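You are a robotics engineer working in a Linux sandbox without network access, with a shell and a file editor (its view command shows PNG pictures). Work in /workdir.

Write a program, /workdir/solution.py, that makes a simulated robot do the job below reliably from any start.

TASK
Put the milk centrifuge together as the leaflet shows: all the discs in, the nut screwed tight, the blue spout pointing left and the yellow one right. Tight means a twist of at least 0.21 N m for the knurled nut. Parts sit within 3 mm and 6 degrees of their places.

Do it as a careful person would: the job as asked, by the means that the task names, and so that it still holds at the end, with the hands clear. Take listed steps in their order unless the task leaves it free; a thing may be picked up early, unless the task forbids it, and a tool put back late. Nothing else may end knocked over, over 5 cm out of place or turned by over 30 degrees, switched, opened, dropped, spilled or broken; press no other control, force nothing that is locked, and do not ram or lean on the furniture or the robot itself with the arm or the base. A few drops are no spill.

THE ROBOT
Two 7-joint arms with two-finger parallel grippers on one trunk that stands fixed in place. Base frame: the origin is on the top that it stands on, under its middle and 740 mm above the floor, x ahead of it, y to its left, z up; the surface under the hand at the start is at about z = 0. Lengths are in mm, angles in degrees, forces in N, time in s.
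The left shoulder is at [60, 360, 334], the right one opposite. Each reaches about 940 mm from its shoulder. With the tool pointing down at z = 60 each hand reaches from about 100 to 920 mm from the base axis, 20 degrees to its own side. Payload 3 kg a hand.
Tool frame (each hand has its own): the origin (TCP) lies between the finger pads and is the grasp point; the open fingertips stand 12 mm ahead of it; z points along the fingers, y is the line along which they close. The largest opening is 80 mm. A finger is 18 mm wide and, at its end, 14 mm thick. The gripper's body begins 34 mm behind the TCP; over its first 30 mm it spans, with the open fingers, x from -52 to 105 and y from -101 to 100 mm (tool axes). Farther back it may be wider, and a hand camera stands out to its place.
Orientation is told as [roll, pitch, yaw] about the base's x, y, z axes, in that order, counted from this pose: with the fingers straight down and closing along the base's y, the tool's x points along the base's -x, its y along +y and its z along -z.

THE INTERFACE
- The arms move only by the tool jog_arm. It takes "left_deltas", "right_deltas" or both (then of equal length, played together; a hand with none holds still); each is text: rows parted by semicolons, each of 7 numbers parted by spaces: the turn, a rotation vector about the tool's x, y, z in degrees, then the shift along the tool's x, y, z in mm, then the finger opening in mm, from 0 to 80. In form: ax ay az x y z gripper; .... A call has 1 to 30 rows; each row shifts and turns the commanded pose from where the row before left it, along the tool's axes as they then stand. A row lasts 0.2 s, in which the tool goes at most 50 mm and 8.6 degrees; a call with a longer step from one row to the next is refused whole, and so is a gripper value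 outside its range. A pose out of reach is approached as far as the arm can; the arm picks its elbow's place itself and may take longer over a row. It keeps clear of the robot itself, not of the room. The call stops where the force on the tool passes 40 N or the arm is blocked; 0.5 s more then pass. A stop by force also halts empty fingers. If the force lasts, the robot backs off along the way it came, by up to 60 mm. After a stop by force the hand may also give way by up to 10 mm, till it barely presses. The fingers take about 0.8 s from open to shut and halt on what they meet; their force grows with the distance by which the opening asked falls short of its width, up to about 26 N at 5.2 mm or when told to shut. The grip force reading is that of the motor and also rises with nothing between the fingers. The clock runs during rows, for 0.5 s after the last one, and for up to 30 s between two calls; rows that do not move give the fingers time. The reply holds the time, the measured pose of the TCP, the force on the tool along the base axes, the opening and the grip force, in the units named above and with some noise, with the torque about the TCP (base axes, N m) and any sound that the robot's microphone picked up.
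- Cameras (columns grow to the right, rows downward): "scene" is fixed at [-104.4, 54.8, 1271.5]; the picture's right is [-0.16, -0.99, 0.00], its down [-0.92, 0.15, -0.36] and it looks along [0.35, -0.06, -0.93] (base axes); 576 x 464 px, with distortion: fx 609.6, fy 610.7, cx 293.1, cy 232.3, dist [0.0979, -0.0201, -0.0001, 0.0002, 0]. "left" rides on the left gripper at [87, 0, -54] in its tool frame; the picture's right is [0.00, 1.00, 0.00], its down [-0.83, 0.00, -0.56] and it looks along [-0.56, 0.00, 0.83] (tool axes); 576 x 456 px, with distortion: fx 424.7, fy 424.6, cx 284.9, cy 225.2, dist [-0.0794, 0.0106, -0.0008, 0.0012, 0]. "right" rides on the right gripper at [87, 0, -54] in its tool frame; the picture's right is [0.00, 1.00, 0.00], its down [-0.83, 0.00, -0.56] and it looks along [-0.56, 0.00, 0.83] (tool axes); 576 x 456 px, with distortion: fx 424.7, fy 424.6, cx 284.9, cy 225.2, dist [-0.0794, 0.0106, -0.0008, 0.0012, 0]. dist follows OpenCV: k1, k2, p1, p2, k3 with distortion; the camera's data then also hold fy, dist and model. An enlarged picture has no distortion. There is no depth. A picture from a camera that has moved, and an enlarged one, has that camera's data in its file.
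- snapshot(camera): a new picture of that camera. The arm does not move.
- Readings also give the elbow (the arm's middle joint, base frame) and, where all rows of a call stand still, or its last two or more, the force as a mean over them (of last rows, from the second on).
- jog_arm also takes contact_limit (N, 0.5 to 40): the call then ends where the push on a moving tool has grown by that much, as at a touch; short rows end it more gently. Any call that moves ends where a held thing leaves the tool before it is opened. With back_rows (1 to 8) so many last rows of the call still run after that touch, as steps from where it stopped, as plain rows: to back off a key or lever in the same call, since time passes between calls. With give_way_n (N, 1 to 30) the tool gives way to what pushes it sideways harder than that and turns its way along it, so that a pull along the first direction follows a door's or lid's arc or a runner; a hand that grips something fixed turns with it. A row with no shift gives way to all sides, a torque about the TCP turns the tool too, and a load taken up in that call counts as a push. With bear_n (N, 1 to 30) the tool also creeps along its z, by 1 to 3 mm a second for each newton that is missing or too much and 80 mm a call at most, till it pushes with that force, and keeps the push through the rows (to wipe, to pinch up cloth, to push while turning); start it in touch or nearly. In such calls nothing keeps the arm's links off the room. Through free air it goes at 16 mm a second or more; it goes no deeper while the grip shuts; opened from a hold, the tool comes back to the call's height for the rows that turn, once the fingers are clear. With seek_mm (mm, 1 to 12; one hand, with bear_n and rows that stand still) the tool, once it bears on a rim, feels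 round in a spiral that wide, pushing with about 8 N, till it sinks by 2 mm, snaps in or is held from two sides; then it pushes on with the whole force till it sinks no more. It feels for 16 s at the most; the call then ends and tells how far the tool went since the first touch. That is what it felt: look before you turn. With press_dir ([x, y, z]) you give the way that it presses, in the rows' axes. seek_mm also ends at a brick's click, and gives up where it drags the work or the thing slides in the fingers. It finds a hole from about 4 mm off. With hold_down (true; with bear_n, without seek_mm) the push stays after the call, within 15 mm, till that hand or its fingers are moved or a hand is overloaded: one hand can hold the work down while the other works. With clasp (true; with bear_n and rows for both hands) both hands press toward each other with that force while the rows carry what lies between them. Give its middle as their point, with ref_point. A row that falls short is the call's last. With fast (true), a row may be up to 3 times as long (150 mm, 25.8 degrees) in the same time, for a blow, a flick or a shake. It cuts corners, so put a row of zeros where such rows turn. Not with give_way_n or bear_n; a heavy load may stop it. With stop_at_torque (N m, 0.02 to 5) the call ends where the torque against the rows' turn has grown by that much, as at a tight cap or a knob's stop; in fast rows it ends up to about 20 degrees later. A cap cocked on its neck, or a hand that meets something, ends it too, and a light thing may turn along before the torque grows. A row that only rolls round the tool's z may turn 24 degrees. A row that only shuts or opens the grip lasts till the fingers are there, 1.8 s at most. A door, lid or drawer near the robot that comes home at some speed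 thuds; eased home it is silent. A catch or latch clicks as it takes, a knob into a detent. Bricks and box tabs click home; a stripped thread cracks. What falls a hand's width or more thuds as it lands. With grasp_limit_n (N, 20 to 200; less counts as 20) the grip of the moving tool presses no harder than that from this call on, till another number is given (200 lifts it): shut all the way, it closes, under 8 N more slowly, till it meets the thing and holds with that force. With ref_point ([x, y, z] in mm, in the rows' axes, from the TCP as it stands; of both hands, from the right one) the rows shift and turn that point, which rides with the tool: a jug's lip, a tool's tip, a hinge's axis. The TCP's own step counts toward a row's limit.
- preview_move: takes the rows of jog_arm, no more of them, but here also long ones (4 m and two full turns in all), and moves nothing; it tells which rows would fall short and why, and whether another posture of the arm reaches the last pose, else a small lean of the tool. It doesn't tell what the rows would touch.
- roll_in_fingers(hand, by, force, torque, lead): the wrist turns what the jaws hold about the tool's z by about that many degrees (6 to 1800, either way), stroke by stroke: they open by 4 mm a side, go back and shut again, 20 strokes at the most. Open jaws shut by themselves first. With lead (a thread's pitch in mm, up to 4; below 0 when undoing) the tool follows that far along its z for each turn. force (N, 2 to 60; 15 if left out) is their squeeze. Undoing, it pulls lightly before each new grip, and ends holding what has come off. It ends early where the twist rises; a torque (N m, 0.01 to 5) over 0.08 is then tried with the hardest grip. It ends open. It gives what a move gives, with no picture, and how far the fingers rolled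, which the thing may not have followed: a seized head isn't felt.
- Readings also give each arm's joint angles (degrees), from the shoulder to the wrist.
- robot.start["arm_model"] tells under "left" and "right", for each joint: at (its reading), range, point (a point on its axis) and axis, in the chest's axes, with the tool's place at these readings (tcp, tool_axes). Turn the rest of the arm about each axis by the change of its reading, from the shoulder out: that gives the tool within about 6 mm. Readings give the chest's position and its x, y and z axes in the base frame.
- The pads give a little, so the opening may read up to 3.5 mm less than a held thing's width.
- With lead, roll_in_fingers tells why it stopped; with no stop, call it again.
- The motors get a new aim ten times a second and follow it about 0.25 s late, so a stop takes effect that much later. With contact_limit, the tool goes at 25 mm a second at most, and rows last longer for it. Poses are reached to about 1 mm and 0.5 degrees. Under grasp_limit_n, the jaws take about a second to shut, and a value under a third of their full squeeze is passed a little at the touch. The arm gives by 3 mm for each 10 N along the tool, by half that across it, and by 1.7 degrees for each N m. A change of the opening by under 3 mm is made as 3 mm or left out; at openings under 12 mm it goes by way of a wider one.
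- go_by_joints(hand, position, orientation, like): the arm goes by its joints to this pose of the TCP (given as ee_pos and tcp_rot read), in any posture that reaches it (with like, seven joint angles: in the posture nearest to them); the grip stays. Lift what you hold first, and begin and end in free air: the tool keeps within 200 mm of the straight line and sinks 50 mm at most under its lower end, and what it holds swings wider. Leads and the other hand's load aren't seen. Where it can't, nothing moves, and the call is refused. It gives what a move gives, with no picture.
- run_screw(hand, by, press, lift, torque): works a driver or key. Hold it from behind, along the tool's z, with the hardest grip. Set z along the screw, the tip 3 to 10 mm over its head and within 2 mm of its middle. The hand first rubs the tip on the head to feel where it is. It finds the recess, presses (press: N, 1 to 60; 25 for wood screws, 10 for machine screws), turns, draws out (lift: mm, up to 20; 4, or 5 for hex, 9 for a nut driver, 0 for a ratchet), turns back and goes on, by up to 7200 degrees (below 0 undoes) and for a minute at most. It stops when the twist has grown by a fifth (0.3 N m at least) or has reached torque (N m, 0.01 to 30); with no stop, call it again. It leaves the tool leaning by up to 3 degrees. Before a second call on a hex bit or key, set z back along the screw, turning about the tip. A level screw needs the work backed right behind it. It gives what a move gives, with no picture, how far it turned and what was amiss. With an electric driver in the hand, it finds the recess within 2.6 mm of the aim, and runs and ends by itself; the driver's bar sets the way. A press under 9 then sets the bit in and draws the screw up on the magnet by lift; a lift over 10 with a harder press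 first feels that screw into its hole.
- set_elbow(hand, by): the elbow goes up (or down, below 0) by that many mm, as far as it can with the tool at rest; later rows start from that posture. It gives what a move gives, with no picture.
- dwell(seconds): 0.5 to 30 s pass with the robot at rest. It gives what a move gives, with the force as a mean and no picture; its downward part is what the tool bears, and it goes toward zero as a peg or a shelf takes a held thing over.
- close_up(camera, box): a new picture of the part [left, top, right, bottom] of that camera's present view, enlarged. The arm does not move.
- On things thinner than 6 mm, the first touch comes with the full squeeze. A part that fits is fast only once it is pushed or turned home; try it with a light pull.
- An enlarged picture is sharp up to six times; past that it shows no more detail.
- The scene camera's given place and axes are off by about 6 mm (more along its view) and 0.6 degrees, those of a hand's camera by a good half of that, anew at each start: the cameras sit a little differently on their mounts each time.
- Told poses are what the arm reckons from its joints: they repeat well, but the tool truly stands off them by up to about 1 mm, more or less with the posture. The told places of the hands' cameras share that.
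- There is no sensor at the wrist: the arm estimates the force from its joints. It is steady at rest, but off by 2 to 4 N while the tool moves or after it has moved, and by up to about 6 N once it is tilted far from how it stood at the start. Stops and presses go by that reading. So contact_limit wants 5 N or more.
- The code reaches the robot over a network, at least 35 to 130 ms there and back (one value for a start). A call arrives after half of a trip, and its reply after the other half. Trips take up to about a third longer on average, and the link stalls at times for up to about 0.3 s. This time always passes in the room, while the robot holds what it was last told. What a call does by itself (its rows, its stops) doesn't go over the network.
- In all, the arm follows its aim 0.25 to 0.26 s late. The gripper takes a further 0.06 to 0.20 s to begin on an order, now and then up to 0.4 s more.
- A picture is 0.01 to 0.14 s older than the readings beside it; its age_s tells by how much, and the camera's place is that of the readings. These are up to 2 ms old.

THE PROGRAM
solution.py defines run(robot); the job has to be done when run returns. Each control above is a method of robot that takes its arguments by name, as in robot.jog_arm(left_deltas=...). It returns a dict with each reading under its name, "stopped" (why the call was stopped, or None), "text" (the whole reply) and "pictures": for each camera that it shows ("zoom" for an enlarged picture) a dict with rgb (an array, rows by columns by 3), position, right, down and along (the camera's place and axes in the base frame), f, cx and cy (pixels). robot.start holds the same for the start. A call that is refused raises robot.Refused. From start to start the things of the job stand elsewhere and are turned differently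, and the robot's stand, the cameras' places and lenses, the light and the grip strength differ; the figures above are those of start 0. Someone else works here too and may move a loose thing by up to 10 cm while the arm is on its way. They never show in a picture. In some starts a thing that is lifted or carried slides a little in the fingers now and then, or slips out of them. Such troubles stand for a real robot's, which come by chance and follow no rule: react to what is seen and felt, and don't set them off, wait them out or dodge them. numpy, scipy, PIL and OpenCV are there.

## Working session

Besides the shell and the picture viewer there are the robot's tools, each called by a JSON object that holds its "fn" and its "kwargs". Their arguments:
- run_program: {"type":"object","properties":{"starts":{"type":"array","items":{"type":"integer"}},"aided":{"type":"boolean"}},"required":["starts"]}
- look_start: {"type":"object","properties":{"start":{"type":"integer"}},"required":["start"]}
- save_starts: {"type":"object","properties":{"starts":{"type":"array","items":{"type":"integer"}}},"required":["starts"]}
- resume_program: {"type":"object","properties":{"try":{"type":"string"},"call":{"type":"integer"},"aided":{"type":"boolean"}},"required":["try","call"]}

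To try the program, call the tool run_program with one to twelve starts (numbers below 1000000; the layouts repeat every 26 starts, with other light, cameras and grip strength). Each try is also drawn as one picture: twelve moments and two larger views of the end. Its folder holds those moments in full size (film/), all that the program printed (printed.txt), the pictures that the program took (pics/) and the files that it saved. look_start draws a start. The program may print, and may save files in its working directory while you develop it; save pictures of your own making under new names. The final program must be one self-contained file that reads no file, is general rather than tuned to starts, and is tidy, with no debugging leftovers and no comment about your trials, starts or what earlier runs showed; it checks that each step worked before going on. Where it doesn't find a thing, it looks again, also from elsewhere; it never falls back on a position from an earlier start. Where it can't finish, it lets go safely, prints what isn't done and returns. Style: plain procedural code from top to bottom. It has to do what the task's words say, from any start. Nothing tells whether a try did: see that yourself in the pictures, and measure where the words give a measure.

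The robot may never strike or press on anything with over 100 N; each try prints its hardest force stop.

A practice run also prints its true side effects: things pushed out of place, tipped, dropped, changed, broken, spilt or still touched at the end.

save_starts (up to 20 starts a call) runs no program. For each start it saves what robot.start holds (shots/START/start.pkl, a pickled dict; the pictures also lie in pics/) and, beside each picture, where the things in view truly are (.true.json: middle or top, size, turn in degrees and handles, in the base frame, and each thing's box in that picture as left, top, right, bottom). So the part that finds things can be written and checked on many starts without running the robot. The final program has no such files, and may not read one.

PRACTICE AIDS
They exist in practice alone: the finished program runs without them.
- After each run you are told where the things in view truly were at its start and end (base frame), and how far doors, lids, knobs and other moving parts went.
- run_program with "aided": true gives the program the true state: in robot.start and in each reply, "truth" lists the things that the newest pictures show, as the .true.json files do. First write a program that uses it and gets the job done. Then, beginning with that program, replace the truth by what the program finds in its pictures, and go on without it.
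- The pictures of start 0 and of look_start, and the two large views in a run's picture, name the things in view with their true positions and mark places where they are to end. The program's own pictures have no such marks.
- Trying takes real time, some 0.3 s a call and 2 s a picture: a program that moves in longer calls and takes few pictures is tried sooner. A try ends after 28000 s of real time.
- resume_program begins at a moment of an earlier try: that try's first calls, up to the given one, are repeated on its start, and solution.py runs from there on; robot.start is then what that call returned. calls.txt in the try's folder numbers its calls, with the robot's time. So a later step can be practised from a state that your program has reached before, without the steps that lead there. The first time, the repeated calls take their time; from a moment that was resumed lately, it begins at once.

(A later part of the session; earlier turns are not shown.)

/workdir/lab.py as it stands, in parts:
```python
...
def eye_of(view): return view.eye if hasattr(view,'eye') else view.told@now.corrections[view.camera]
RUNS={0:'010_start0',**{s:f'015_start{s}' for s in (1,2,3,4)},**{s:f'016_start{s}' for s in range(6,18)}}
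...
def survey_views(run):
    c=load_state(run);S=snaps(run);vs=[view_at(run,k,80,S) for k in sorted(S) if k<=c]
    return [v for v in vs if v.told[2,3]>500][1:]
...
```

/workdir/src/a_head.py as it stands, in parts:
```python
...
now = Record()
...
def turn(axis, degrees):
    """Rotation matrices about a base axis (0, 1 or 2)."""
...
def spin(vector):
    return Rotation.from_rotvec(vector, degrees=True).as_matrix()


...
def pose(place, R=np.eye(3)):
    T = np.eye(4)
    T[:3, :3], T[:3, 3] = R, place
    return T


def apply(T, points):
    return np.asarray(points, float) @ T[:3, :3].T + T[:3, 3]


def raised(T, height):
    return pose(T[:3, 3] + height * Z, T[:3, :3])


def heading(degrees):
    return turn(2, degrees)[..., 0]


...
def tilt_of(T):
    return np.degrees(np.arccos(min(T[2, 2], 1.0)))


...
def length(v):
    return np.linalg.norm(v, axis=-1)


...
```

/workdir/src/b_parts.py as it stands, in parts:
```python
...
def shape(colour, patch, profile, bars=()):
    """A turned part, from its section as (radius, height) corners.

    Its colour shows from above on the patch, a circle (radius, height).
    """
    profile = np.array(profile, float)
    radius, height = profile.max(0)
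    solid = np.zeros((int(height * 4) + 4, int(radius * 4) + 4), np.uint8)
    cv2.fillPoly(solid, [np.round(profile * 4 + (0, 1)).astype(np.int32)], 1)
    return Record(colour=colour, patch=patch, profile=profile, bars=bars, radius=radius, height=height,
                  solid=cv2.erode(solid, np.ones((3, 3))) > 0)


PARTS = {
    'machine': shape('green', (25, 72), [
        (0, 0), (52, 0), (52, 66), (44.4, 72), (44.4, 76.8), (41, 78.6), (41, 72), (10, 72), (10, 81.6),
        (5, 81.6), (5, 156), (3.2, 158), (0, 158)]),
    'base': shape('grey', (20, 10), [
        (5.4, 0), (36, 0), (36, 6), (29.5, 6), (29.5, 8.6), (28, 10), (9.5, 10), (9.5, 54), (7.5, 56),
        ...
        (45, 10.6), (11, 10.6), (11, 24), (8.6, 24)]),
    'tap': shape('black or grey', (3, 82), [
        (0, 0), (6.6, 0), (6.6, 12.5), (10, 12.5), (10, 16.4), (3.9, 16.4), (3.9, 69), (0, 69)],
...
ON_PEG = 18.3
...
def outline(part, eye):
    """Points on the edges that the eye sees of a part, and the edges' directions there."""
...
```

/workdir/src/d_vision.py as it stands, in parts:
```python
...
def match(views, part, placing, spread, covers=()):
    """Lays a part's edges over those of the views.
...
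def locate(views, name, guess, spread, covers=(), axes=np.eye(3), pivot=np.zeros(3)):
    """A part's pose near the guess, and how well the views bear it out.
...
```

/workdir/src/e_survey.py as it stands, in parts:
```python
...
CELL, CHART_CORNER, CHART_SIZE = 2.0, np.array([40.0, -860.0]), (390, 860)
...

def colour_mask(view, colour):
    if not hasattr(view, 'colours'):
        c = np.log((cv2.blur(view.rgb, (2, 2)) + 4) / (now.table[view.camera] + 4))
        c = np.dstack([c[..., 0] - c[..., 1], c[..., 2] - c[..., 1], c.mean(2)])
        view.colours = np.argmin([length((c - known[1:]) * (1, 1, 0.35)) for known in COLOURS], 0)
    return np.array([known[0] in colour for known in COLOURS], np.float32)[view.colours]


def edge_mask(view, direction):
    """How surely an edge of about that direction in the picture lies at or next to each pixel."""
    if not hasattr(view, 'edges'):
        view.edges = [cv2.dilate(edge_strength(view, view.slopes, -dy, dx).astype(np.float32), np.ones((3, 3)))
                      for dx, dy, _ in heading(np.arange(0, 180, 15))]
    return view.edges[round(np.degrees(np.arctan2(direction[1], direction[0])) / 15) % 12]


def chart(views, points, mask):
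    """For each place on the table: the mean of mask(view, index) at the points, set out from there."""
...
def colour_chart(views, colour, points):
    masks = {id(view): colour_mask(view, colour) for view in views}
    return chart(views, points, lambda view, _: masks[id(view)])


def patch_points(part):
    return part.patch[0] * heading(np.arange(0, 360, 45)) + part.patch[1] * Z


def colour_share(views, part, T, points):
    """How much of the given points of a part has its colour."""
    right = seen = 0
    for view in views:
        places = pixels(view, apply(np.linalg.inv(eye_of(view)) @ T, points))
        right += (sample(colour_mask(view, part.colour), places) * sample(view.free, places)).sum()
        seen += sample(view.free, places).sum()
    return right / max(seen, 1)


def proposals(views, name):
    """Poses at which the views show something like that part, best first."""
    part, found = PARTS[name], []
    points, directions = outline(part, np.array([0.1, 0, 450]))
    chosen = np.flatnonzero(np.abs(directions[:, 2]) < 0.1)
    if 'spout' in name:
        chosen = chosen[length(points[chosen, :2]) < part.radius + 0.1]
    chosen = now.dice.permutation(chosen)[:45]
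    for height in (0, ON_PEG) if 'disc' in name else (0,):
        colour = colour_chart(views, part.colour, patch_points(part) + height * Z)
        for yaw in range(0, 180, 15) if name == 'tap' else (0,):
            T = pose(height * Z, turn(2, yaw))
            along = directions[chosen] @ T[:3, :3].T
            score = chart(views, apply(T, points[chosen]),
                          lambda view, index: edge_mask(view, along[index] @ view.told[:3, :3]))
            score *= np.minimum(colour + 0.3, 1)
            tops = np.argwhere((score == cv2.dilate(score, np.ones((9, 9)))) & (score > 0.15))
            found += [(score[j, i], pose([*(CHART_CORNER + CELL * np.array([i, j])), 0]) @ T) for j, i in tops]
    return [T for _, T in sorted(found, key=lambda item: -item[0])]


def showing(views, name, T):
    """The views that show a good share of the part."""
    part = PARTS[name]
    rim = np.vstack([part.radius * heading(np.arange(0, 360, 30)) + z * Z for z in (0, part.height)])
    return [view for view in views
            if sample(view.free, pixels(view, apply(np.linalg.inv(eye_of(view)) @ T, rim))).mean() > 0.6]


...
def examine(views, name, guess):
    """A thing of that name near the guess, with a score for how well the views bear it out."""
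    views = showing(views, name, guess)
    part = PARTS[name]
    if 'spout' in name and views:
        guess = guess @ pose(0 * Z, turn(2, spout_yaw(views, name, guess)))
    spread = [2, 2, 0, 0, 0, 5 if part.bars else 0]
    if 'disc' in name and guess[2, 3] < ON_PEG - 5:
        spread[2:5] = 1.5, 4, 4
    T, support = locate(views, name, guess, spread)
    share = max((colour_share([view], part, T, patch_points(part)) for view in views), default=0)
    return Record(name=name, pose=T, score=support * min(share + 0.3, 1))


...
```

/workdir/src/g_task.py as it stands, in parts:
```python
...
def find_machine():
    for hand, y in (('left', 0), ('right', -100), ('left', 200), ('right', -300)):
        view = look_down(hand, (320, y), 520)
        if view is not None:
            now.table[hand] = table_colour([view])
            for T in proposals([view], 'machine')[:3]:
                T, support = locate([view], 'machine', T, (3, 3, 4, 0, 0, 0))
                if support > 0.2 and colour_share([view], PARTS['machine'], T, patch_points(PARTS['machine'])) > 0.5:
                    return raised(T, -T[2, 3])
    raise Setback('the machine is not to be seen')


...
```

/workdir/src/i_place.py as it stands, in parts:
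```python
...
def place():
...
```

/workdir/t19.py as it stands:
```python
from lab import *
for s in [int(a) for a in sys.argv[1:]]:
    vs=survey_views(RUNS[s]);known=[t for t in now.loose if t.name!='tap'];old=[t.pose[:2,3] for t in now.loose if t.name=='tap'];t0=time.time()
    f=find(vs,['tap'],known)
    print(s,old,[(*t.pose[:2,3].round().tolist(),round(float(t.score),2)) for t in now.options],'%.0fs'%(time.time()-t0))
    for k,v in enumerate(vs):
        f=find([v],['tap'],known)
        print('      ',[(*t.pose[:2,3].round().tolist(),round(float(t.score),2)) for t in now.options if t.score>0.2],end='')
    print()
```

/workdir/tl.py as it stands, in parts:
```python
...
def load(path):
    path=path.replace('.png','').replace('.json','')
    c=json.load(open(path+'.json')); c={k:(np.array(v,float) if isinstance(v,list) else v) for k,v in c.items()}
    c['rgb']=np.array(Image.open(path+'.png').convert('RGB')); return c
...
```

View /workdir/v/s.png

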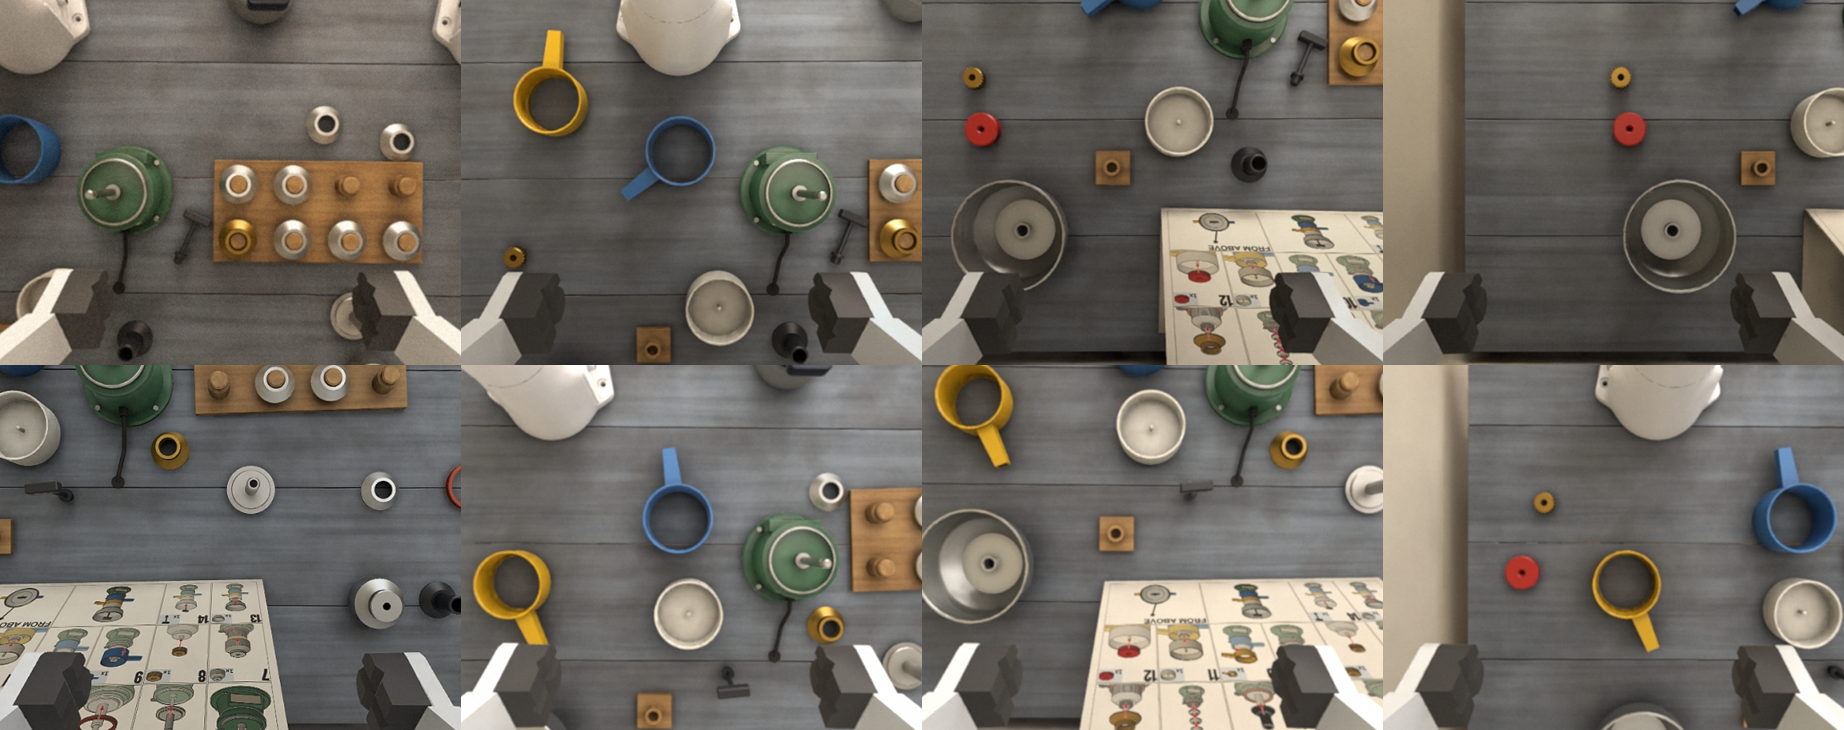

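```bash
cd /workdir; python3 - <<'EOF'
import json,glob
for s in range(20):
    seen={}
    for f in glob.glob(f'shots/{s}/pics/*.true.json'):
        for t in json.load(open(f))['things']:
            seen[(t['name'],tuple(t.get('centre',t.get('top',[0]))))]=t
    print(s,[(k[0],k[1],t['tilt'],t.get('foot_top_z')) for k,t in seen.items() if (t.get('tilt',0)>1 and 'cone disc'!=k[0]) or t.get('tilt',0)>10 or 'tap' in k[0]])
EOF
python3 - <<'EOF'
s=open('/workdir/src/b_parts.py').read()
s=s.replace('''    Its colour shows from above on the patch, a circle (radius, height).
    """
    profile = np.array(profile, float)''','''    Its colour shows from above on the patch: a circle (radius, height), or else some points.
    """
    profile, patch = np.array(profile, float), np.array(patch, float)
    if patch.ndim == 1:
        patch = patch[0] * heading(np.arange(0, 360, 45)) + patch[1] * Z''')
s=s.replace("""'tap': shape('black or grey', (3, 82), [""","""'tap': shape('dark', [(x, 0, 75) for x in (-16, -8, 8, 16)] + [(0, 0, z) for z in (8, 15, 30, 45, 60)], [""")
open('/workdir/src/b_parts.py','w').write(s)
s=open('/workdir/src/e_survey.py').read()
s=s.replace('''def colour_mask(view, colour):
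    if not hasattr(view, 'colours'):''','''def colour_mask(view, colour):
    """Where a view has that colour; what is narrow and darker than its surroundings counts as dark."""
    if not hasattr(view, 'colours'):''')
s=s.replace('''    return np.array([known[0] in colour for known''','''        around = cv2.morphologyEx(c[..., 2], cv2.MORPH_CLOSE, np.ones((35, 35)))
        view.dark = ((c[..., 2] < np.minimum(around - 0.16, 0)) & (length(c[..., :2]) < 0.3)).astype(np.float32)
    if colour == 'dark':
        return view.dark
    return np.array([known[0] == colour for known''')
a=s.index('def patch_points');b=s.index('def colour_share')
s=s[:a]+s[b:]
a=s.index('def proposals(');b=s.index('def showing(')
s=s[:a]+'''def rests(name):
    """The poses in which a part may be met on the table, but for its place."""
    if name == 'tap':
        lying = pose(6.3 * Z, turn(0, 93.5)) @ pose(-75 * Z)
        return [pose(0 * Z, turn(2, yaw)) @ T for T, yaws in ((np.eye(4), 180), (lying, 360))
                for yaw in range(0, yaws, 12)]
    return [pose(height * Z) for height in ((0, ON_PEG) if 'disc' in name else (0,))]


def proposals(views, name):
    """Poses at which the views show something like that part, best first."""
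    part, found = PARTS[name], []
    for T in rests(name):
        points, directions = outline(part, apply(np.linalg.inv(T), (0.1, 0, 450)))
        points, directions = apply(T, points), directions @ T[:3, :3].T
        chosen = np.flatnonzero(np.abs(directions[:, 2]) < 0.2)
        if 'spout' in name:
            chosen = chosen[length(points[chosen, :2]) < part.radius + 0.1]
        chosen = now.dice.permutation(chosen)[:45]
        score = chart(views, points[chosen],
                      lambda view, index: edge_mask(view, directions[chosen[index]] @ view.told[:3, :3]))
        score *= np.minimum(colour_chart(views, part.colour, apply(T, part.patch)) + 0.3, 1)
        tops = np.argwhere((score == cv2.dilate(score, np.ones((9, 9)))) & (score > 0.15))
        found += [(score[j, i], pose([*(CHART_CORNER + CELL * np.array([i, j])), 0]) @ T) for j, i in tops]
    return [T for _, T in sorted(found, key=lambda item: -item[0])]


'''+s[b:]
s=s.replace("patch_points(part)","part.patch")
s=s.replace("""    T, support = locate(views, name, guess, spread)
""","""    T, support = locate(views, name, guess, spread, pivot=part.patch.mean(0) * (name == 'tap'))
""")
s=s.replace("return Record(name=name, pose=T, score=support * min(share + 0.3, 1))","return Record(name=name, pose=T, support=support, score=support * min(share + 0.3, 1))")
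open('/workdir/src/e_survey.py','w').write(s)
s=open('/workdir/src/g_task.py').read()
s=s.replace("patch_points(PARTS['machine'])","PARTS['machine'].patch")
open('/workdir/src/g_task.py','w').write(s)
EOF
sed -i 's/(\*t.pose\[:2,3\].round().tolist(),round(float(t.score),2))/(*t.pose[:2,3].astype(int).tolist(),int(tilt_of(t.pose)),round(float(t.score),2))/g' t19.py
(timeout 570 python3 t19.py 0 1 2 3 4 6 7 8 > v/a.txt 2>&1 &) ; timeout 570 python3 t19.py 12 15 16 9 10 11 13 14 17 > v/b.txt 2>&1; sleep 5; cat v/a.txt v/b.txt | sed 's/      */ | /g'
```

```text
0 []
1 []
2 [('cone disc', (249.0, 401.0, 12.0), 11, [-1.0, 25.0])]
3 []
4 []
5 [('cone disc', (378.0, 365.0, 13.0), 12, [-1.0, 26.0])]
6 []
7 []
8 []
9 []
10 [('cone disc', (293.0, -37.0, 12.0), 11, [-1.0, 25.0])]
11 [('cone disc', (299.0, 194.0, 14.0), 14, [-1.0, 29.0])]
12 []
13 []
14 []
15 [('tap plug', (558.0, -14.0, 41.0), 0, [0.0, 82.0])]
16 []
17 []
18 [('cone disc', (185.0, -40.0, 12.0), 11, [-2.0, 26.0])]
19 []
0 [array([ 604.2, -368.9])] [(604, -368, 0, 0.39), (283, -512, 0, 0.22), (282, -500, 0, 0.28), (284, -531, 0, 0.23), (535, -450, 0, 0.13)] 26s
 | [(444, -104, 93, 0.21), (441, -106, 93, 0.21)] | [(464, -112, 0, 0.22), (580, -246, 0, 0.26)] | [] | [(104, 426, 0, 0.21), (518, 342, 0, 0.23)] | [(435, -111, 93, 0.26), (282, -498, 0, 0.32)] | [(604, -368, 0, 0.45)] | [(464, -503, 0, 0.28), (603, -369, 0, 0.38)] | [(283, -515, 0, 0.28), (285, -531, 0, 0.33)]
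1 [array([ 632.4, -560.2])] [(632, -560, 0, 0.37), (430, -418, 0, 0.1), (554, -459, 0, 0.17), (103, 427, 0, 0.19), (529, -487, 0, 0.12)] 22s
 | [] | [(324, -1, 0, 0.25)] | [(469, 104, 0, 0.24)] | [(106, 426, 0, 0.2)] | [] | [(551, -459, 0, 0.21)] | [(632, -560, 0, 0.37), (559, -433, 0, 0.24), (559, -459, 0, 0.23), (547, -469, 0, 0.22)] | []
2 [array([ 628. , -294.5])] [(627, -294, 0, 0.36), (548, -353, 0, 0.21), (561, -360, 0, 0.21), (559, -372, 0, 0.17), (544, -372, 0, 0.21)] 26s
 | [(441, -6, 93, 0.21)] | [(476, -130, 0, 0.21)] | [] | [(105, 297, 0, 0.22)] | [(435, -16, 93, 0.2), (434, -19, 93, 0.21)] | [(420, -335, 0, 0.21)] | [(546, -357, 0, 0.3), (628, -294, 0, 0.36)] | []
3 [array([ 447.3, -185.6])] [(446, -185, 0, 0.31), (626, -476, 0, 0.14), (626, -488, 0, 0.15), (401, -113, 93, 0.12), (628, -496, 0, 0.11)] 31s
 | [(446, -185, 0, 0.47), (435, -107, 93, 0.22)] | [] | [] | [(448, -184, 0, 0.37)] | [] | [] | [(435, -110, 93, 0.24), (446, -185, 0, 0.43)] | [] | [] | []
4 [array([ 558.5, -138.2])] [(558, -138, 0, 0.39), (678, -484, 0, 0.12), (445, -54, 93, 0.16), (694, -447, 0, 0.14), (689, -467, 0, 0.12)] 23s
 | [(443, -55, 93, 0.22), (442, -55, 93, 0.21), (387, -48, 93, 0.2)] | [(558, -138, 0, 0.52)] | [] | [(105, 431, 0, 0.21), (107, 292, 0, 0.21)] | [(437, -59, 93, 0.24)] | [(558, -139, 0, 0.23)] | [] | [(74, -460, 0, 0.29), (133, -322, 0, 0.25)]
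6 [array([ 586.9, -424.4])] [(586, -424, 0, 0.42), (298, 357, 0, 0.15), (521, -304, 0, 0.14), (482, -352, 0, 0.13), (491, -351, 0, 0.12)] 27s
 | [(442, 44, 93, 0.2), (442, 45, 93, 0.2)] | [(475, 400, 0, 0.24)] | [] | [(300, 391, 0, 0.22), (302, 366, 0, 0.25)] | [(408, -331, 0, 0.21)] | [] | [(522, -280, 0, 0.27), (586, -424, 0, 0.42)] | [(103, -292, 0, 0.24), (416, -243, 0, 0.21)]
7 [array([ 615.5, -734.4])] [(615, -734, 0, 0.47), (585, -544, 0, 0.16), (588, -529, 0, 0.21), (590, -510, 0, 0.15), (444, -205, 93, 0.14)] 28s
 | [(441, -205, 93, 0.21), (442, -205, 93, 0.21)] | [(476, -354, 0, 0.21), (395, -199, 93, 0.2)] | [] | [(328, 58, 0, 0.28), (323, 147, 0, 0.25)] | [(436, -211, 93, 0.28), (105, -289, 0, 0.22), (280, -421, 0, 0.31)] | [] | [(585, -548, 0, 0.27), (590, -523, 0, 0.22), (615, -734, 0, 0.47)] | []
8 [array([536.5, -86.1])] [(536, -86, 0, 0.33), (537, -389, 0, 0.12), (533, -365, 0, 0.13), (446, -20, 93, 0.14), (443, -5, 93, 0.15)] 25s
 | [(442, -5, 93, 0.22), (445, -4, 93, 0.22)] | [(538, -84, 0, 0.49), (398, 1, 93, 0.2)] | [(384, 646, 0, 0.31)] | [] | [(435, -10, 93, 0.25)] | [(536, -87, 0, 0.42)] | [(538, -342, 0, 0.25)] | []
12 [] [(697, -544, 0, 0.13), (419, -125, 93, 0.24), (691, -565, 0, 0.17), (696, -553, 0, 0.15), (419, -125, 93, 0.22)] 26s
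 | [(286, -58, 0, 0.2)] | [(420, -125, 93, 0.25), (420, -125, 93, 0.25), (631, 149, 0, 0.21)] | [(422, -118, 93, 0.29)] | [(421, -115, 93, 0.21)] | [] | [(419, -126, 93, 0.39), (419, -126, 93, 0.39)] | [] | [(225, -531, 0, 0.22)]
15 [] [(557, -14, 0, 0.38), (484, -465, 0, 0.14), (703, -485, 0, 0.15), (668, 544, 0, 0.25), (484, -481, 0, 0.14)] 27s
 | [(435, -109, 93, 0.2), (556, -14, 0, 0.43)] | [] | [(442, -105, 93, 0.21)] | [(557, -14, 0, 0.46), (394, -99, 93, 0.21), (393, -100, 93, 0.22)] | [] | [(257, 560, 93, 0.25), (103, 283, 0, 0.23), (102, 427, 0, 0.2)] | [(435, -111, 93, 0.23)] | [(556, -15, 0, 0.41)] | [] | []
16 [] [(484, -90, 0, 0.27), (670, -371, 0, 0.12), (539, -342, 0, 0.07), (395, 1, 93, 0.13), (657, -385, 0, 0.14)] 24s
 | [(442, -4, 93, 0.23), (442, -5, 93, 0.23)] | [(485, -86, 0, 0.41), (395, 1, 93, 0.22)] | [] | [(103, 296, 0, 0.21)] | [(483, -91, 0, 0.45), (436, -11, 93, 0.23)] | [] | [] | [(297, -411, 0, 0.31), (297, -416, 0, 0.31)]
9 [array([571.4,  91.6])] [(571, 91, 0, 0.34), (245, -7, 93, 0.15), (810, -374, 0, 0.09), (236, -80, 93, 0.16), (812, -332, 0, 0.1)] 22s
 | [(440, -56, 93, 0.2)] | [(572, 91, 0, 0.47)] | [(570, 92, 0, 0.44)] | [(104, 292, 0, 0.21)] | [(434, -60, 93, 0.21)] | [(571, 90, 0, 0.5)] | [(573, -208, 93, 0.22)] | []
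10 [array([ 549.5, -242.9])] [(549, -242, 0, 0.36), (444, -220, 93, 0.13), (526, -582, 0, 0.16), (526, -612, 0, 0.13), (394, -205, 93, 0.12)] 26s
 | [] | [(549, -242, 0, 0.47), (478, 9, 0, 0.2), (465, 14, 93, 0.2)] | [(473, 102, 0, 0.21), (475, 84, 0, 0.2), (472, 120, 0, 0.22)] | [] | [(435, -212, 93, 0.27), (103, -435, 0, 0.24)] | [(550, -244, 0, 0.55), (476, -54, 0, 0.22), (398, -70, 93, 0.2)] | [(528, -568, 0, 0.25), (531, -547, 0, 0.31)] | [(436, -503, 0, 0.2)]
11 [array([ 525.7, -221.1])] [(525, -221, 0, 0.32), (638, -431, 0, 0.11), (401, 100, 93, 0.11), (390, 92, 93, 0.14), (629, -413, 0, 0.13)] 30s
 | [(525, -221, 0, 0.47), (295, -41, 0, 0.22)] | [(442, 93, 93, 0.2)] | [] | [] | [] | [(436, 88, 93, 0.27), (447, 79, 93, 0.23), (525, -221, 0, 0.48)] | [(526, -218, 0, 0.5), (391, 92, 93, 0.24), (461, 67, 0, 0.21)] | [(526, -219, 0, 0.32), (491, -394, 0, 0.21)] | [(527, -221, 0, 0.43), (280, -231, 0, 0.26)]
13 [array([ 400.5, -267.6])] [(400, -267, 0, 0.34), (645, -436, 0, 0.14), (672, -406, 0, 0.15), (525, -399, 0, 0.12), (665, -370, 0, 0.16)] 23s
 | [(441, -6, 93, 0.24), (442, -6, 93, 0.22), (387, 0, 93, 0.22)] | [] | [] | [(106, 298, 0, 0.23)] | [(399, -267, 0, 0.57), (435, -13, 93, 0.23), (281, -364, 0, 0.32), (281, -172, 0, 0.32), (368, 167, 93, 0.21)] | [(400, -266, 0, 0.5), (393, -5, 93, 0.22), (464, -21, 0, 0.23)] | [(401, -267, 0, 0.36)] | [(400, -268, 0, 0.51), (282, -392, 0, 0.25), (282, -400, 0, 0.26)]
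14 [array([522.4, -29.4])] [(522, -29, 0, 0.39), (506, -349, 0, 0.16), (444, -4, 93, 0.14), (506, -303, 0, 0.12), (510, -320, 0, 0.11)] 30s
 | [(521, -30, 0, 0.51), (433, -16, 93, 0.23)] | [(293, 140, 0, 0.21)] | [(444, -4, 93, 0.2), (285, 135, 0, 0.21)] | [(523, -28, 0, 0.41)] | [] | [(104, 297, 0, 0.21), (261, 661, 93, 0.22)] | [(434, -16, 93, 0.24), (521, -29, 0, 0.52)] | [(508, -352, 0, 0.21)] | [(506, -303, 0, 0.27)] | []
17 [array([ 297. , -246.4])] [(297, -246, 0, 0.41), (441, 91, 93, 0.15), (392, 97, 93, 0.17), (280, -45, 0, 0.28), (104, -426, 0, 0.17)] 26s
 | [(280, -29, 0, 0.34), (440, 91, 93, 0.21)] | [] | [(472, 467, 0, 0.22), (473, 489, 0, 0.23)] | [(223, 353, 0, 0.21)] | [(296, -246, 0, 0.46), (434, 86, 93, 0.21), (280, -48, 0, 0.36), (280, -52, 0, 0.31)] | [(390, 96, 93, 0.21)] | [] | [(297, -247, 0, 0.35)]
```

```bash
cd /workdir; cat > t21.py <<'EOF'
from lab import *
def truths(s):
    seen={}
    for f in glob.glob(f'shots/{s}/pics/*.true.json'):
        for t in json.load(open(f))['things']: seen[(t['name'],tuple(t.get('centre',t.get('top',[0]))))]=t
    return list(seen.values())
def leaning(views,guess,sp):
    def moved(x):
        R=spin([x[2],x[3],0]);T=pose(guess[:3,3]*(1,1,0)+[x[0],x[1],0],R)
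        return raised(T,29*length(R[:2,2]))
    x,sup=match(views,PARTS['disc'],lambda x,v:np.linalg.inv(eye_of(v))@moved(x),sp)
    return moved(x),sup
if __name__=='__main__':
  for s in [int(a) for a in sys.argv[1:]]:
    vs=survey_views(RUNS[s]);tr=[t for t in truths(s) if 'disc' in t['name']]
    for th in now.loose:
        if th.name=='disc' and th.pose[2,3]<13:
            t=[t for t in tr if length(np.array(t['centre'][:2])-th.pose[:2,3])<12]
            v=showing(vs,'disc',th.pose);g=pose(th.pose[:3,3]*(1,1,0));o=''
            for sp in ((2,2,2.5,7,7,0),(2,2,3,9,9,0)):
                T,sup=locate(v,'disc',raised(g,2),sp);o+=' | %s t%.0f %.2f'%(T[:3,3],tilt_of(T),sup)
            T,sup=locate(v,'disc',g,(2,2,0,0,0,0));o+=' | level %.2f'%sup
            print(s,len(v),t and (t[0]['centre'],t[0]['tilt']),'old %s t%.0f'%(th.pose[:3,3],tilt_of(th.pose)),o)
EOF
(timeout 570 python3 t21.py 0 1 2 3 4 6 7 8 > v/a.txt 2>&1 &) ; timeout 570 python3 t21.py 12 15 16 9 10 11 13 14 17 > v/b.txt 2>&1; sleep 5; cat v/a.txt v/b.txt
```

```text
0 2 ([215.0, 288.0, 7.0], 0) old [214.5 287.2  -0.4] t1  | [214.5 287.1  -0.3] t1 0.57 | [214.5 287.1  -0.3] t1 0.57 | level 0.56
0 3 ([259.0, 22.0, 11.0], 9) old [258.9  21.4   3. ] t7  | [259.1  21.6   3.3] t9 0.56 | [259.1  21.6   3.3] t9 0.56 | level 0.38
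1 1 ([290.0, 416.0, 7.0], 0) old [289.9 414.8  -0.2] t2  | [289.9 414.7   1. ] t3 0.50 | [289.9 414.7   0.8] t3 0.50 | level 0.48
2 2 ([249.0, 401.0, 12.0], 11) old [248.9 399.9   4.3] t8  | [249.2 399.7   5.2] t10 0.58 | [249.3 399.6   5.2] t10 0.58 | level 0.28
3 3 ([248.0, 302.0, 11.0], 9) old [249.2 302.7   1.7] t6  | [249.3 302.5   2.2] t7 0.47 | [249.4 302.5   2.2] t7 0.47 | level 0.38
3 2 ([275.0, 387.0, 11.0], 8) old [275.6 388.3   0.1] t5  | [275.8 388.    2.6] t7 0.43 | [275.8 388.    2.7] t7 0.43 | level 0.34
3 6 ([404.0, 125.0, 11.0], 9) old [404.2 125.7   2.8] t6  | [403.9 125.7   3. ] t8 0.40 | [403.8 125.8   3.1] t8 0.40 | level 0.31
4 4 ([332.0, 38.0, 11.0], 9) old [332.3  37.7   3.6] t8  | [332.3  37.5   4.1] t9 0.51 | [332.3  37.5   4.2] t9 0.51 | level 0.30
6 2 ([276.0, 360.0, 7.0], 0) old [275.4 359.6   0.9] t1  | [275.4 359.7   1.3] t1 0.52 | [275.4 359.7   1.3] t1 0.52 | level 0.50
6 2 [] old [203.7 476.2   1.2] t0  | [203.8 476.    1.8] t0 0.45 | [203.8 476.    1.7] t0 0.45 | level 0.42
7 1 ([287.0, 312.0, 7.0], 0) old [286.  312.3  -0.3] t1  | [286.  312.2   0.6] t1 0.56 | [286.  312.3   0.2] t1 0.57 | level 0.56
7 3 ([473.0, 271.0, 11.0], 8) old [471.3 271.    2.7] t8  | [471.1 271.    3.2] t9 0.54 | [471.1 271.    3.2] t9 0.54 | level 0.34
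8 2 ([194.0, 282.0, 7.0], 0) old [194.8 282.1  -0.5] t0  | [194.7 282.1  -0.4] t1 0.62 | [194.7 282.1  -0.5] t1 0.62 | level 0.61
8 2 ([219.0, 391.0, 7.0], 0) old [219.6 391.3  -0.2] t0  | [219.6 391.3  -0.1] t0 0.62 | [219.6 391.3  -0.2] t0 0.62 | level 0.62
12 2 ([232.0, 214.0, 7.0], 0) old [232.  214.3  -0.5] t1  | [231.9 214.3  -0.4] t1 0.45 | [231.9 214.3  -0.5] t1 0.45 | level 0.44
12 3 ([206.0, 100.0, 7.0], 0) old [205.8 100.6  -1.2] t0  | [205.7 100.6  -1.3] t0 0.42 | [205.7 100.6  -1.4] t0 0.42 | level 0.40
15 4 ([211.0, 189.0, 7.0], 0) old [210.5 188.5  -0.4] t1  | [210.4 188.4  -0.7] t1 0.46 | [210.4 188.4  -0.7] t2 0.46 | level 0.45
15 3 ([229.0, 335.0, 7.0], 0) old [228.  334.7   0. ] t0  | [228.1 334.5   0.2] t0 0.47 | [228.1 334.6   0.1] t0 0.47 | level 0.47
16 3 ([475.0, 382.0, 7.0], 0) old [475.9 383.   -0.3] t0  | [475.9 383.   -0.3] t0 0.61 | [475.9 383.   -0.3] t0 0.61 | level 0.61
16 2 ([208.0, 65.0, 7.0], 0) old [208.4  65.3  -1.7] t1  | [208.3  65.4  -1.8] t1 0.55 | [208.3  65.3  -2. ] t1 0.55 | level 0.49
9 2 ([220.0, 369.0, 7.0], 0) old [219.2 368.8  -0.1] t0  | [219.1 368.8   0.1] t1 0.49 | [219.1 368.8  -0. ] t1 0.49 | level 0.49
9 3 ([254.0, 97.0, 12.0], 10) old [253.1  97.3   4.6] t6  | [253.4  97.5   5.3] t9 0.47 | [253.5  97.5   5.4] t9 0.48 | level 0.25
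10 3 ([211.0, 81.0, 7.0], 0) old [209.4  81.3   0.1] t1  | [209.4  81.3   0.3] t1 0.45 | [209.4  81.3   0.2] t1 0.45 | level 0.45
10 4 ([293.0, -37.0, 12.0], 11) old [292.6 -37.7   3.3] t8  | [293.  -37.6   3.8] t11 0.41 | [293.1 -37.6   3.8] t11 0.41 | level 0.26
11 3 ([299.0, 194.0, 14.0], 14) old [298.6 194.8   3.1] t4  | [298.7 196.    6. ] t13 0.42 | [298.7 196.1   6.1] t13 0.43 | level 0.26
13 1 ([202.0, 490.0, 11.0], 9) old [202.1 489.6  -0.5] t7  | [202.5 489.2   1. ] t9 0.64 | [202.4 489.2   0.8] t9 0.64 | level 0.52
13 2 ([370.0, 500.0, 11.0], 8) old [369.9 499.7   2.5] t7  | [369.8 499.6   3.1] t8 0.57 | [369.8 499.6   3.1] t8 0.57 | level 0.41
13 3 ([282.0, 142.0, 11.0], 9) old [282.  142.1   2.2] t8  | [282.  142.2   2.5] t9 0.54 | [281.9 142.2   2.5] t9 0.54 | level 0.38
14 3 ([355.0, 499.0, 7.0], 0) old [355.6 499.7  -1. ] t0  | [355.6 499.7  -1. ] t0 0.58 | [355.6 499.7  -1. ] t0 0.58 | level 0.55
14 3 ([483.0, 390.0, 7.0], 0) old [483.7 390.7  -0.2] t0  | [483.6 390.7  -0.1] t0 0.57 | [483.6 390.7  -0.1] t0 0.57 | level 0.57
17 2 ([194.0, 488.0, 7.0], 0) old [192.9 486.1  -1.4] t1  | [192.9 486.1  -1.5] t1 0.52 | [192.8 486.2  -1.6] t1 0.52 | level 0.48
```

```bash
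cd /workdir; grep -h "lower\|=====\|seated\|SETBACK" runs/015_start4/printed.txt | cut -c1-150 | sed -n 1,75p
```

```text
38|53 ===== base
50|87    lower  -0.32
66|106    lower  1.07
66|106 lowered [-0.2 -0.9 -0.9] home 0.00 [0.3, -4.0, 0.8]
70|110 seated base [ 0.5 -0.4 -1.2] tilt 0.13 yaw 0.00 0.47
70|110 ===== ring
82|124    lower  0.02
96|141    lower  -0.17
96|141 lowered [ 0.4 -0.   1.4] home 1.50 [2.9, 2.7, -0.4]
100|145 seated ring [-1.   0.8 -0.9] tilt 1.60 yaw 0.00 0.51
100|145 ===== cone
114|160    lower  0.34
127|175    lower stopped in row 3 (left hand): the force on the tool changed  2.23
127|175 lowered [ 0.  -0.7 -0.3] home 0.00 [0.7, 0.1, 0.6]
131|180 seated cone [ 0.7 -0.4 -0.7] tilt 0.10 yaw 0.00 0.42
131|180 ===== disc
145|200    lower  -0.31
159|214    lower  -0.15
159|214 lowered [-0.4 -0.3 21.4] home 21.53 [1.2, -3.2, 0.2]
163|219 seated disc [-0.5 -0.8  0.4] tilt 1.07 yaw 0.00 0.60
163|219 ===== disc
176|234    lower  -0.06
191|249    lower stopped in row 8 (right hand): the force on the tool changed 11.42
192|250    lower stopped in row 3 (right hand): the force on the tool changed 11.12
192|250 lowered [-0.1  0.5 28.8] home 17.69 [0.3, -2.7, -0.1]
196|254    lower stopped in row 8 (right hand): the force on the tool changed 10.96
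197|255    lower stopped in row 3 (right hand): the force on the tool changed 10.56
197|255 lowered [ 0.2 -0.1 28.3] home 17.69 [-0.7, -0.6, 2.1]
203|260    lower stopped in row 8 (right hand): the force on the tool changed 11.94
204|262    lower stopped in row 3 (right hand): the force on the tool changed 11.64
204|262 lowered [ 1.1  0.7 29.3] home 17.69 [0.5, -2.4, 1.7]
209|266    lower stopped in row 8 (right hand): the force on the tool changed 10.92
210|267    lower stopped in row 2 (right hand): the force on the tool changed 10.82
210|267 lowered [-0.4  1.6 28.5] home 17.69 [0.8, -1.6, 0.5]
217|274    lower  0.34
217|274 lowered [-1.3 -0.5 18. ] home 17.69 [0.8, -1.5, 0.0]
221|278 seated disc [ 0.7 -1.1  0.7] tilt 1.08 yaw 0.00 0.57
221|278 ===== disc
242|305    lower  0.46
258|326    lower stopped in row 8 (left hand): the force on the tool changed  11.39
259|328    lower stopped in row 2 (left hand): the force on the tool changed  10.49
259|328 lowered [ 0.3 -0.1 24.3] home 13.77 [-0.5, 0.5, 1.9]
264|333    lower stopped in row 8 (left hand): the force on the tool changed  9.40
265|334    lower stopped in row 2 (left hand): the force on the tool changed  9.40
265|334 lowered [-0.5 -0.7 23.2] home 13.77 [0.9, 0.9, -0.4]
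270|338    lower stopped in row 8 (left hand): the force on the tool changed  11.10
271|340    lower stopped in row 3 (left hand): the force on the tool changed  10.60
271|340 lowered [ 1.2 -0.6 24.4] home 13.77 [0.6, -1.5, -0.4]
279|348    lower  -0.01
279|348 lowered [-0.2  1.2 13.8] home 13.77 [-1.9, -1.1, -1.3]
283|352 seated disc [ 0.9 -0.6  0.4] tilt 1.19 yaw 0.01 0.64
283|352 ===== disc
297|372    lower  -0.08
313|389    lower  0.51
313|389 lowered [-0.1 -0.2 11.5] home 10.95 [-0.1, -2.0, 0.5]
317|393 seated disc [ 0.6 -0.3  0.1] tilt 0.50 yaw -0.00 0.40
317|393 ===== disc
331|411    lower  0.10
346|429    lower stopped in row 8 (left hand): the force on the tool changed  10.26
347|430    lower stopped in row 2 (left hand): the force on the tool changed  10.16
347|430 lowered [-0.4 -0.2 17.3] home 7.18 [-1.3, 1.4, 0.1]
353|436    lower stopped in row 8 (left hand): the force on the tool changed  10.26
354|437    lower stopped in row 3 (left hand): the force on the tool changed  9.16
355|438    lower stopped in row 2 (left hand): the force on the tool changed  9.36
355|438 lowered [ 0.3 -0.3 16.6] home 7.18 [-0.2, -1.1, 0.1]
360|443    lower stopped in row 7 (left hand): the force on the tool changed  11.33
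361|444    lower stopped in row 3 (left hand): the force on the tool changed  10.93
361|444 lowered [ 1.  -0.1 18.1] home 7.18 [0.6, 0.5, 0.1]
367|450    lower  -0.01
367|450 lowered [0.2 1.9 7.2] home 7.18 [-0.2, -1.0, 0.2]
371|454 seated disc [ 0.3 -0.1 -1. ] tilt 0.19 yaw -0.00 0.41
371|454 ===== disc
385|476    lower  -0.13
398|491    lower  0.80
398|491 lowered [-0.8  0.3  4.6] home 3.76 [0.7, -1.8, 0.1]
```

```bash
cd /workdir; grep -h "in hand\|gripped\|=====\|seated\|level\|SETBACK\|lowered\|rolled" runs/015_start1/printed.txt | cut -c1-170 | tail -62
```

```text
327|394    level [290.1 415.4  -0.7] 0.44
335|402 gripped [-0.3 -0.6 13.5] [ 0.1 -0.2 -0.4] 0.50
338|405 in hand disc same 0.58 slid 0.59 [-0.4  0.   0.3] [-0.1 -0.1  0. ] 56.60
345|415 in hand disc same 0.45 slid 0.47 [ 0.2 -0.2 -0.1] [ 0.4  0.2 -0. ] 56.20
347|417 in hand disc same 0.49 slid 0.51 [ 0.  -0.1 -0. ] [ 0.5  0.1 -0. ] 56.20
353|424 lowered [ 0.3 -0.  -1.1] home 0.00 [-1.2, -1.2, 3.8]
357|428 seated disc [ 0.8 -0.8 -0.3] tilt 0.33 yaw 0.00 0.45
357|428    level [ 0.8 -0.7 -0.1] 0.43
357|428 ===== brass disc
363|434    level [398.1  25.6  18.1] 0.35
365|435    level [398.   25.4  17.9] 0.31
370|440 gripped [ 0.5 -0.8 26.2] [-0.4 -0.3 -0.4] 0.30
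373|443 in hand brass disc same 0.39 slid 0.50 [-1.   0.2  1.1] [-0.3 -0.1 -0. ] 35.40
377|447 in hand brass disc same 0.48 slid 0.49 [-0.  0. -0.] [-0.  -0.2  0. ] 35.40
379|448 in hand brass disc same 0.54 slid 0.54 [-0.1  0.   0.1] [-0.   0.1 -0. ] 35.40
382|452 lowered [-0.1 -0.3 -1.5] home 0.00 [0.0, -2.1, 2.6]
386|456 seated brass disc [ 0.7  0.5 -1. ] tilt 0.40 yaw 0.00 0.47
386|456    level [ 0.6  0.7 -0.2] 0.42
386|456 ===== hood
392|463    level [506.2 247.6  -0.2] 0.46
394|464    level [506.2 247.6  -0.5] 0.50
399|470 gripped [ 0.3 -0.7 55.2] [ 0.  -0.6 -0.1] 0.55
402|472 in hand hood same 0.54 slid 0.54 [-0.3 -0.   0.1] [ 0.  -0.2 -0. ] 42.40
405|476 in hand hood same 0.53 slid 0.54 [ 0.1 -0.   0.1] [0.  0.1 0. ] 42.40
407|477 in hand hood same 0.54 slid 0.54 [-0.1 -0.   0. ] [ 0. -0. -0.] 42.40
412|486 lowered [ 0.3 -0.1 -0.8] home 0.00 [-1.6, -0.6, 0.3]
416|490 seated hood [ 0.7  0.2 -0.5] tilt 0.27 yaw 0.00 0.45
416|490    level [ 0.3  0.3 -0.1] 0.44
416|490 ===== nut
426|505    level [ 197.2 -636.6    0. ] 0.01
426|505 SETBACK the nut is not where it was
438|523    level [ 220.8 -706.     0. ] 0.26
440|525    level [ 220.8 -706.2    0.1] 0.27
445|530 gripped [ 0.6 -0.5 13.5] [ 0.1  0.2 -0. ] 0.44
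448|533 in hand nut same 0.49 slid 0.55 [-1.9  0.   1.2] [-0.3 -0.6 -0. ] 28.60
452|540 in hand nut same 0.41 slid 0.47 [-2.1 -0.1  1.2] [-0.1 -0.1 -0. ] 28.60
454|541 in hand nut same 0.39 slid 0.45 [-2.4 -0.1  1.3] [ 0.2 -0.5 -0. ] 28.60
458|545 lowered [ 0.2 -0.3  9.4] home 10.00 [-0.6, -0.6, 2.5]
459|608 rolled None n: [-0.1, -0.1, 334.1]; chest axes: [[1.0, 0.0, 0.0], [0.0, 1.0, 0.0], [0.0, 0.0, 1.0]]; fingers rolled: 1030.0; strokes: 7 [ 310.2 -100.1  166. ]
460|669 rolled None on: [-0.1, -0.1, 334.1]; chest axes: [[1.0, 0.0, 0.0], [0.0, 1.0, 0.0], [0.0, 0.0, 1.0]]; fingers rolled: 890.0; strokes: 6 [ 310.2 -100.   162.4]
461|730 rolled None on: [-0.1, -0.1, 334.1]; chest axes: [[1.0, 0.0, 0.0], [0.0, 1.0, 0.0], [0.0, 0.0, 1.0]]; fingers rolled: 676.0; strokes: 6 [ 310.3 -100.   160.4]
462|804 rolled the twist at the wrist rose to the torque asked for .0, 0.0], [0.0, 0.0, 1.0]]; fingers rolled: 698.0; strokes: 9; stopped: the twist at the wrist rose to 
466|807 seated nut [ 0.1  0.  -1.1] tilt 1.76 yaw 0.00 0.28
466|807    level [ 0.1 -0.3 -0.1] 0.24
466|807 ===== blue spout
474|821    level [ 370.4 -234.3   -0.2] 0.42
476|822    level [ 370.4 -234.4   -0.3] 0.39
482|827 gripped [ -0.8 -47.1  54.6] [ 0.7 -0.6  0.2] 0.48
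485|830 in hand blue spout same 0.42 slid 0.43 [-0.  -0.1 -0.1] [ 0.  -0.2  0.1] 3.20
489|835 in hand blue spout same 0.41 slid 0.43 [-0.   0.1  0.1] [ 0.2  0.1 -0. ] 3.20
491|837 in hand blue spout same 0.33 slid 0.43 [-0.3 -0.   1.7] [-0.5  0.7 -0.4] 3.20
494|840 lowered [-0.  -0.1 19. ] home 18.47 [-0.7, -1.4, -0.2]
498|844 seated blue spout [-3.8  3.1  1.3] tilt 2.89 yaw -2.68 0.23
498|844    level [-4.8  3.1  0.1] 0.15
500|848 ===== yellow spout
500|848 SETBACK no hand gets to the yellow spout
501|850 SETBACK no hand gets to the yellow spout
502|852 SETBACK no hand gets to the yellow spout
502|852 SETBACK no hand gets to the yellow spout
502|852 SETBACK no hand gets to the yellow spout
502|852 SETBACK no hand gets to the yellow spout
502|852 SETBACK no hand gets to the yellow spout
```

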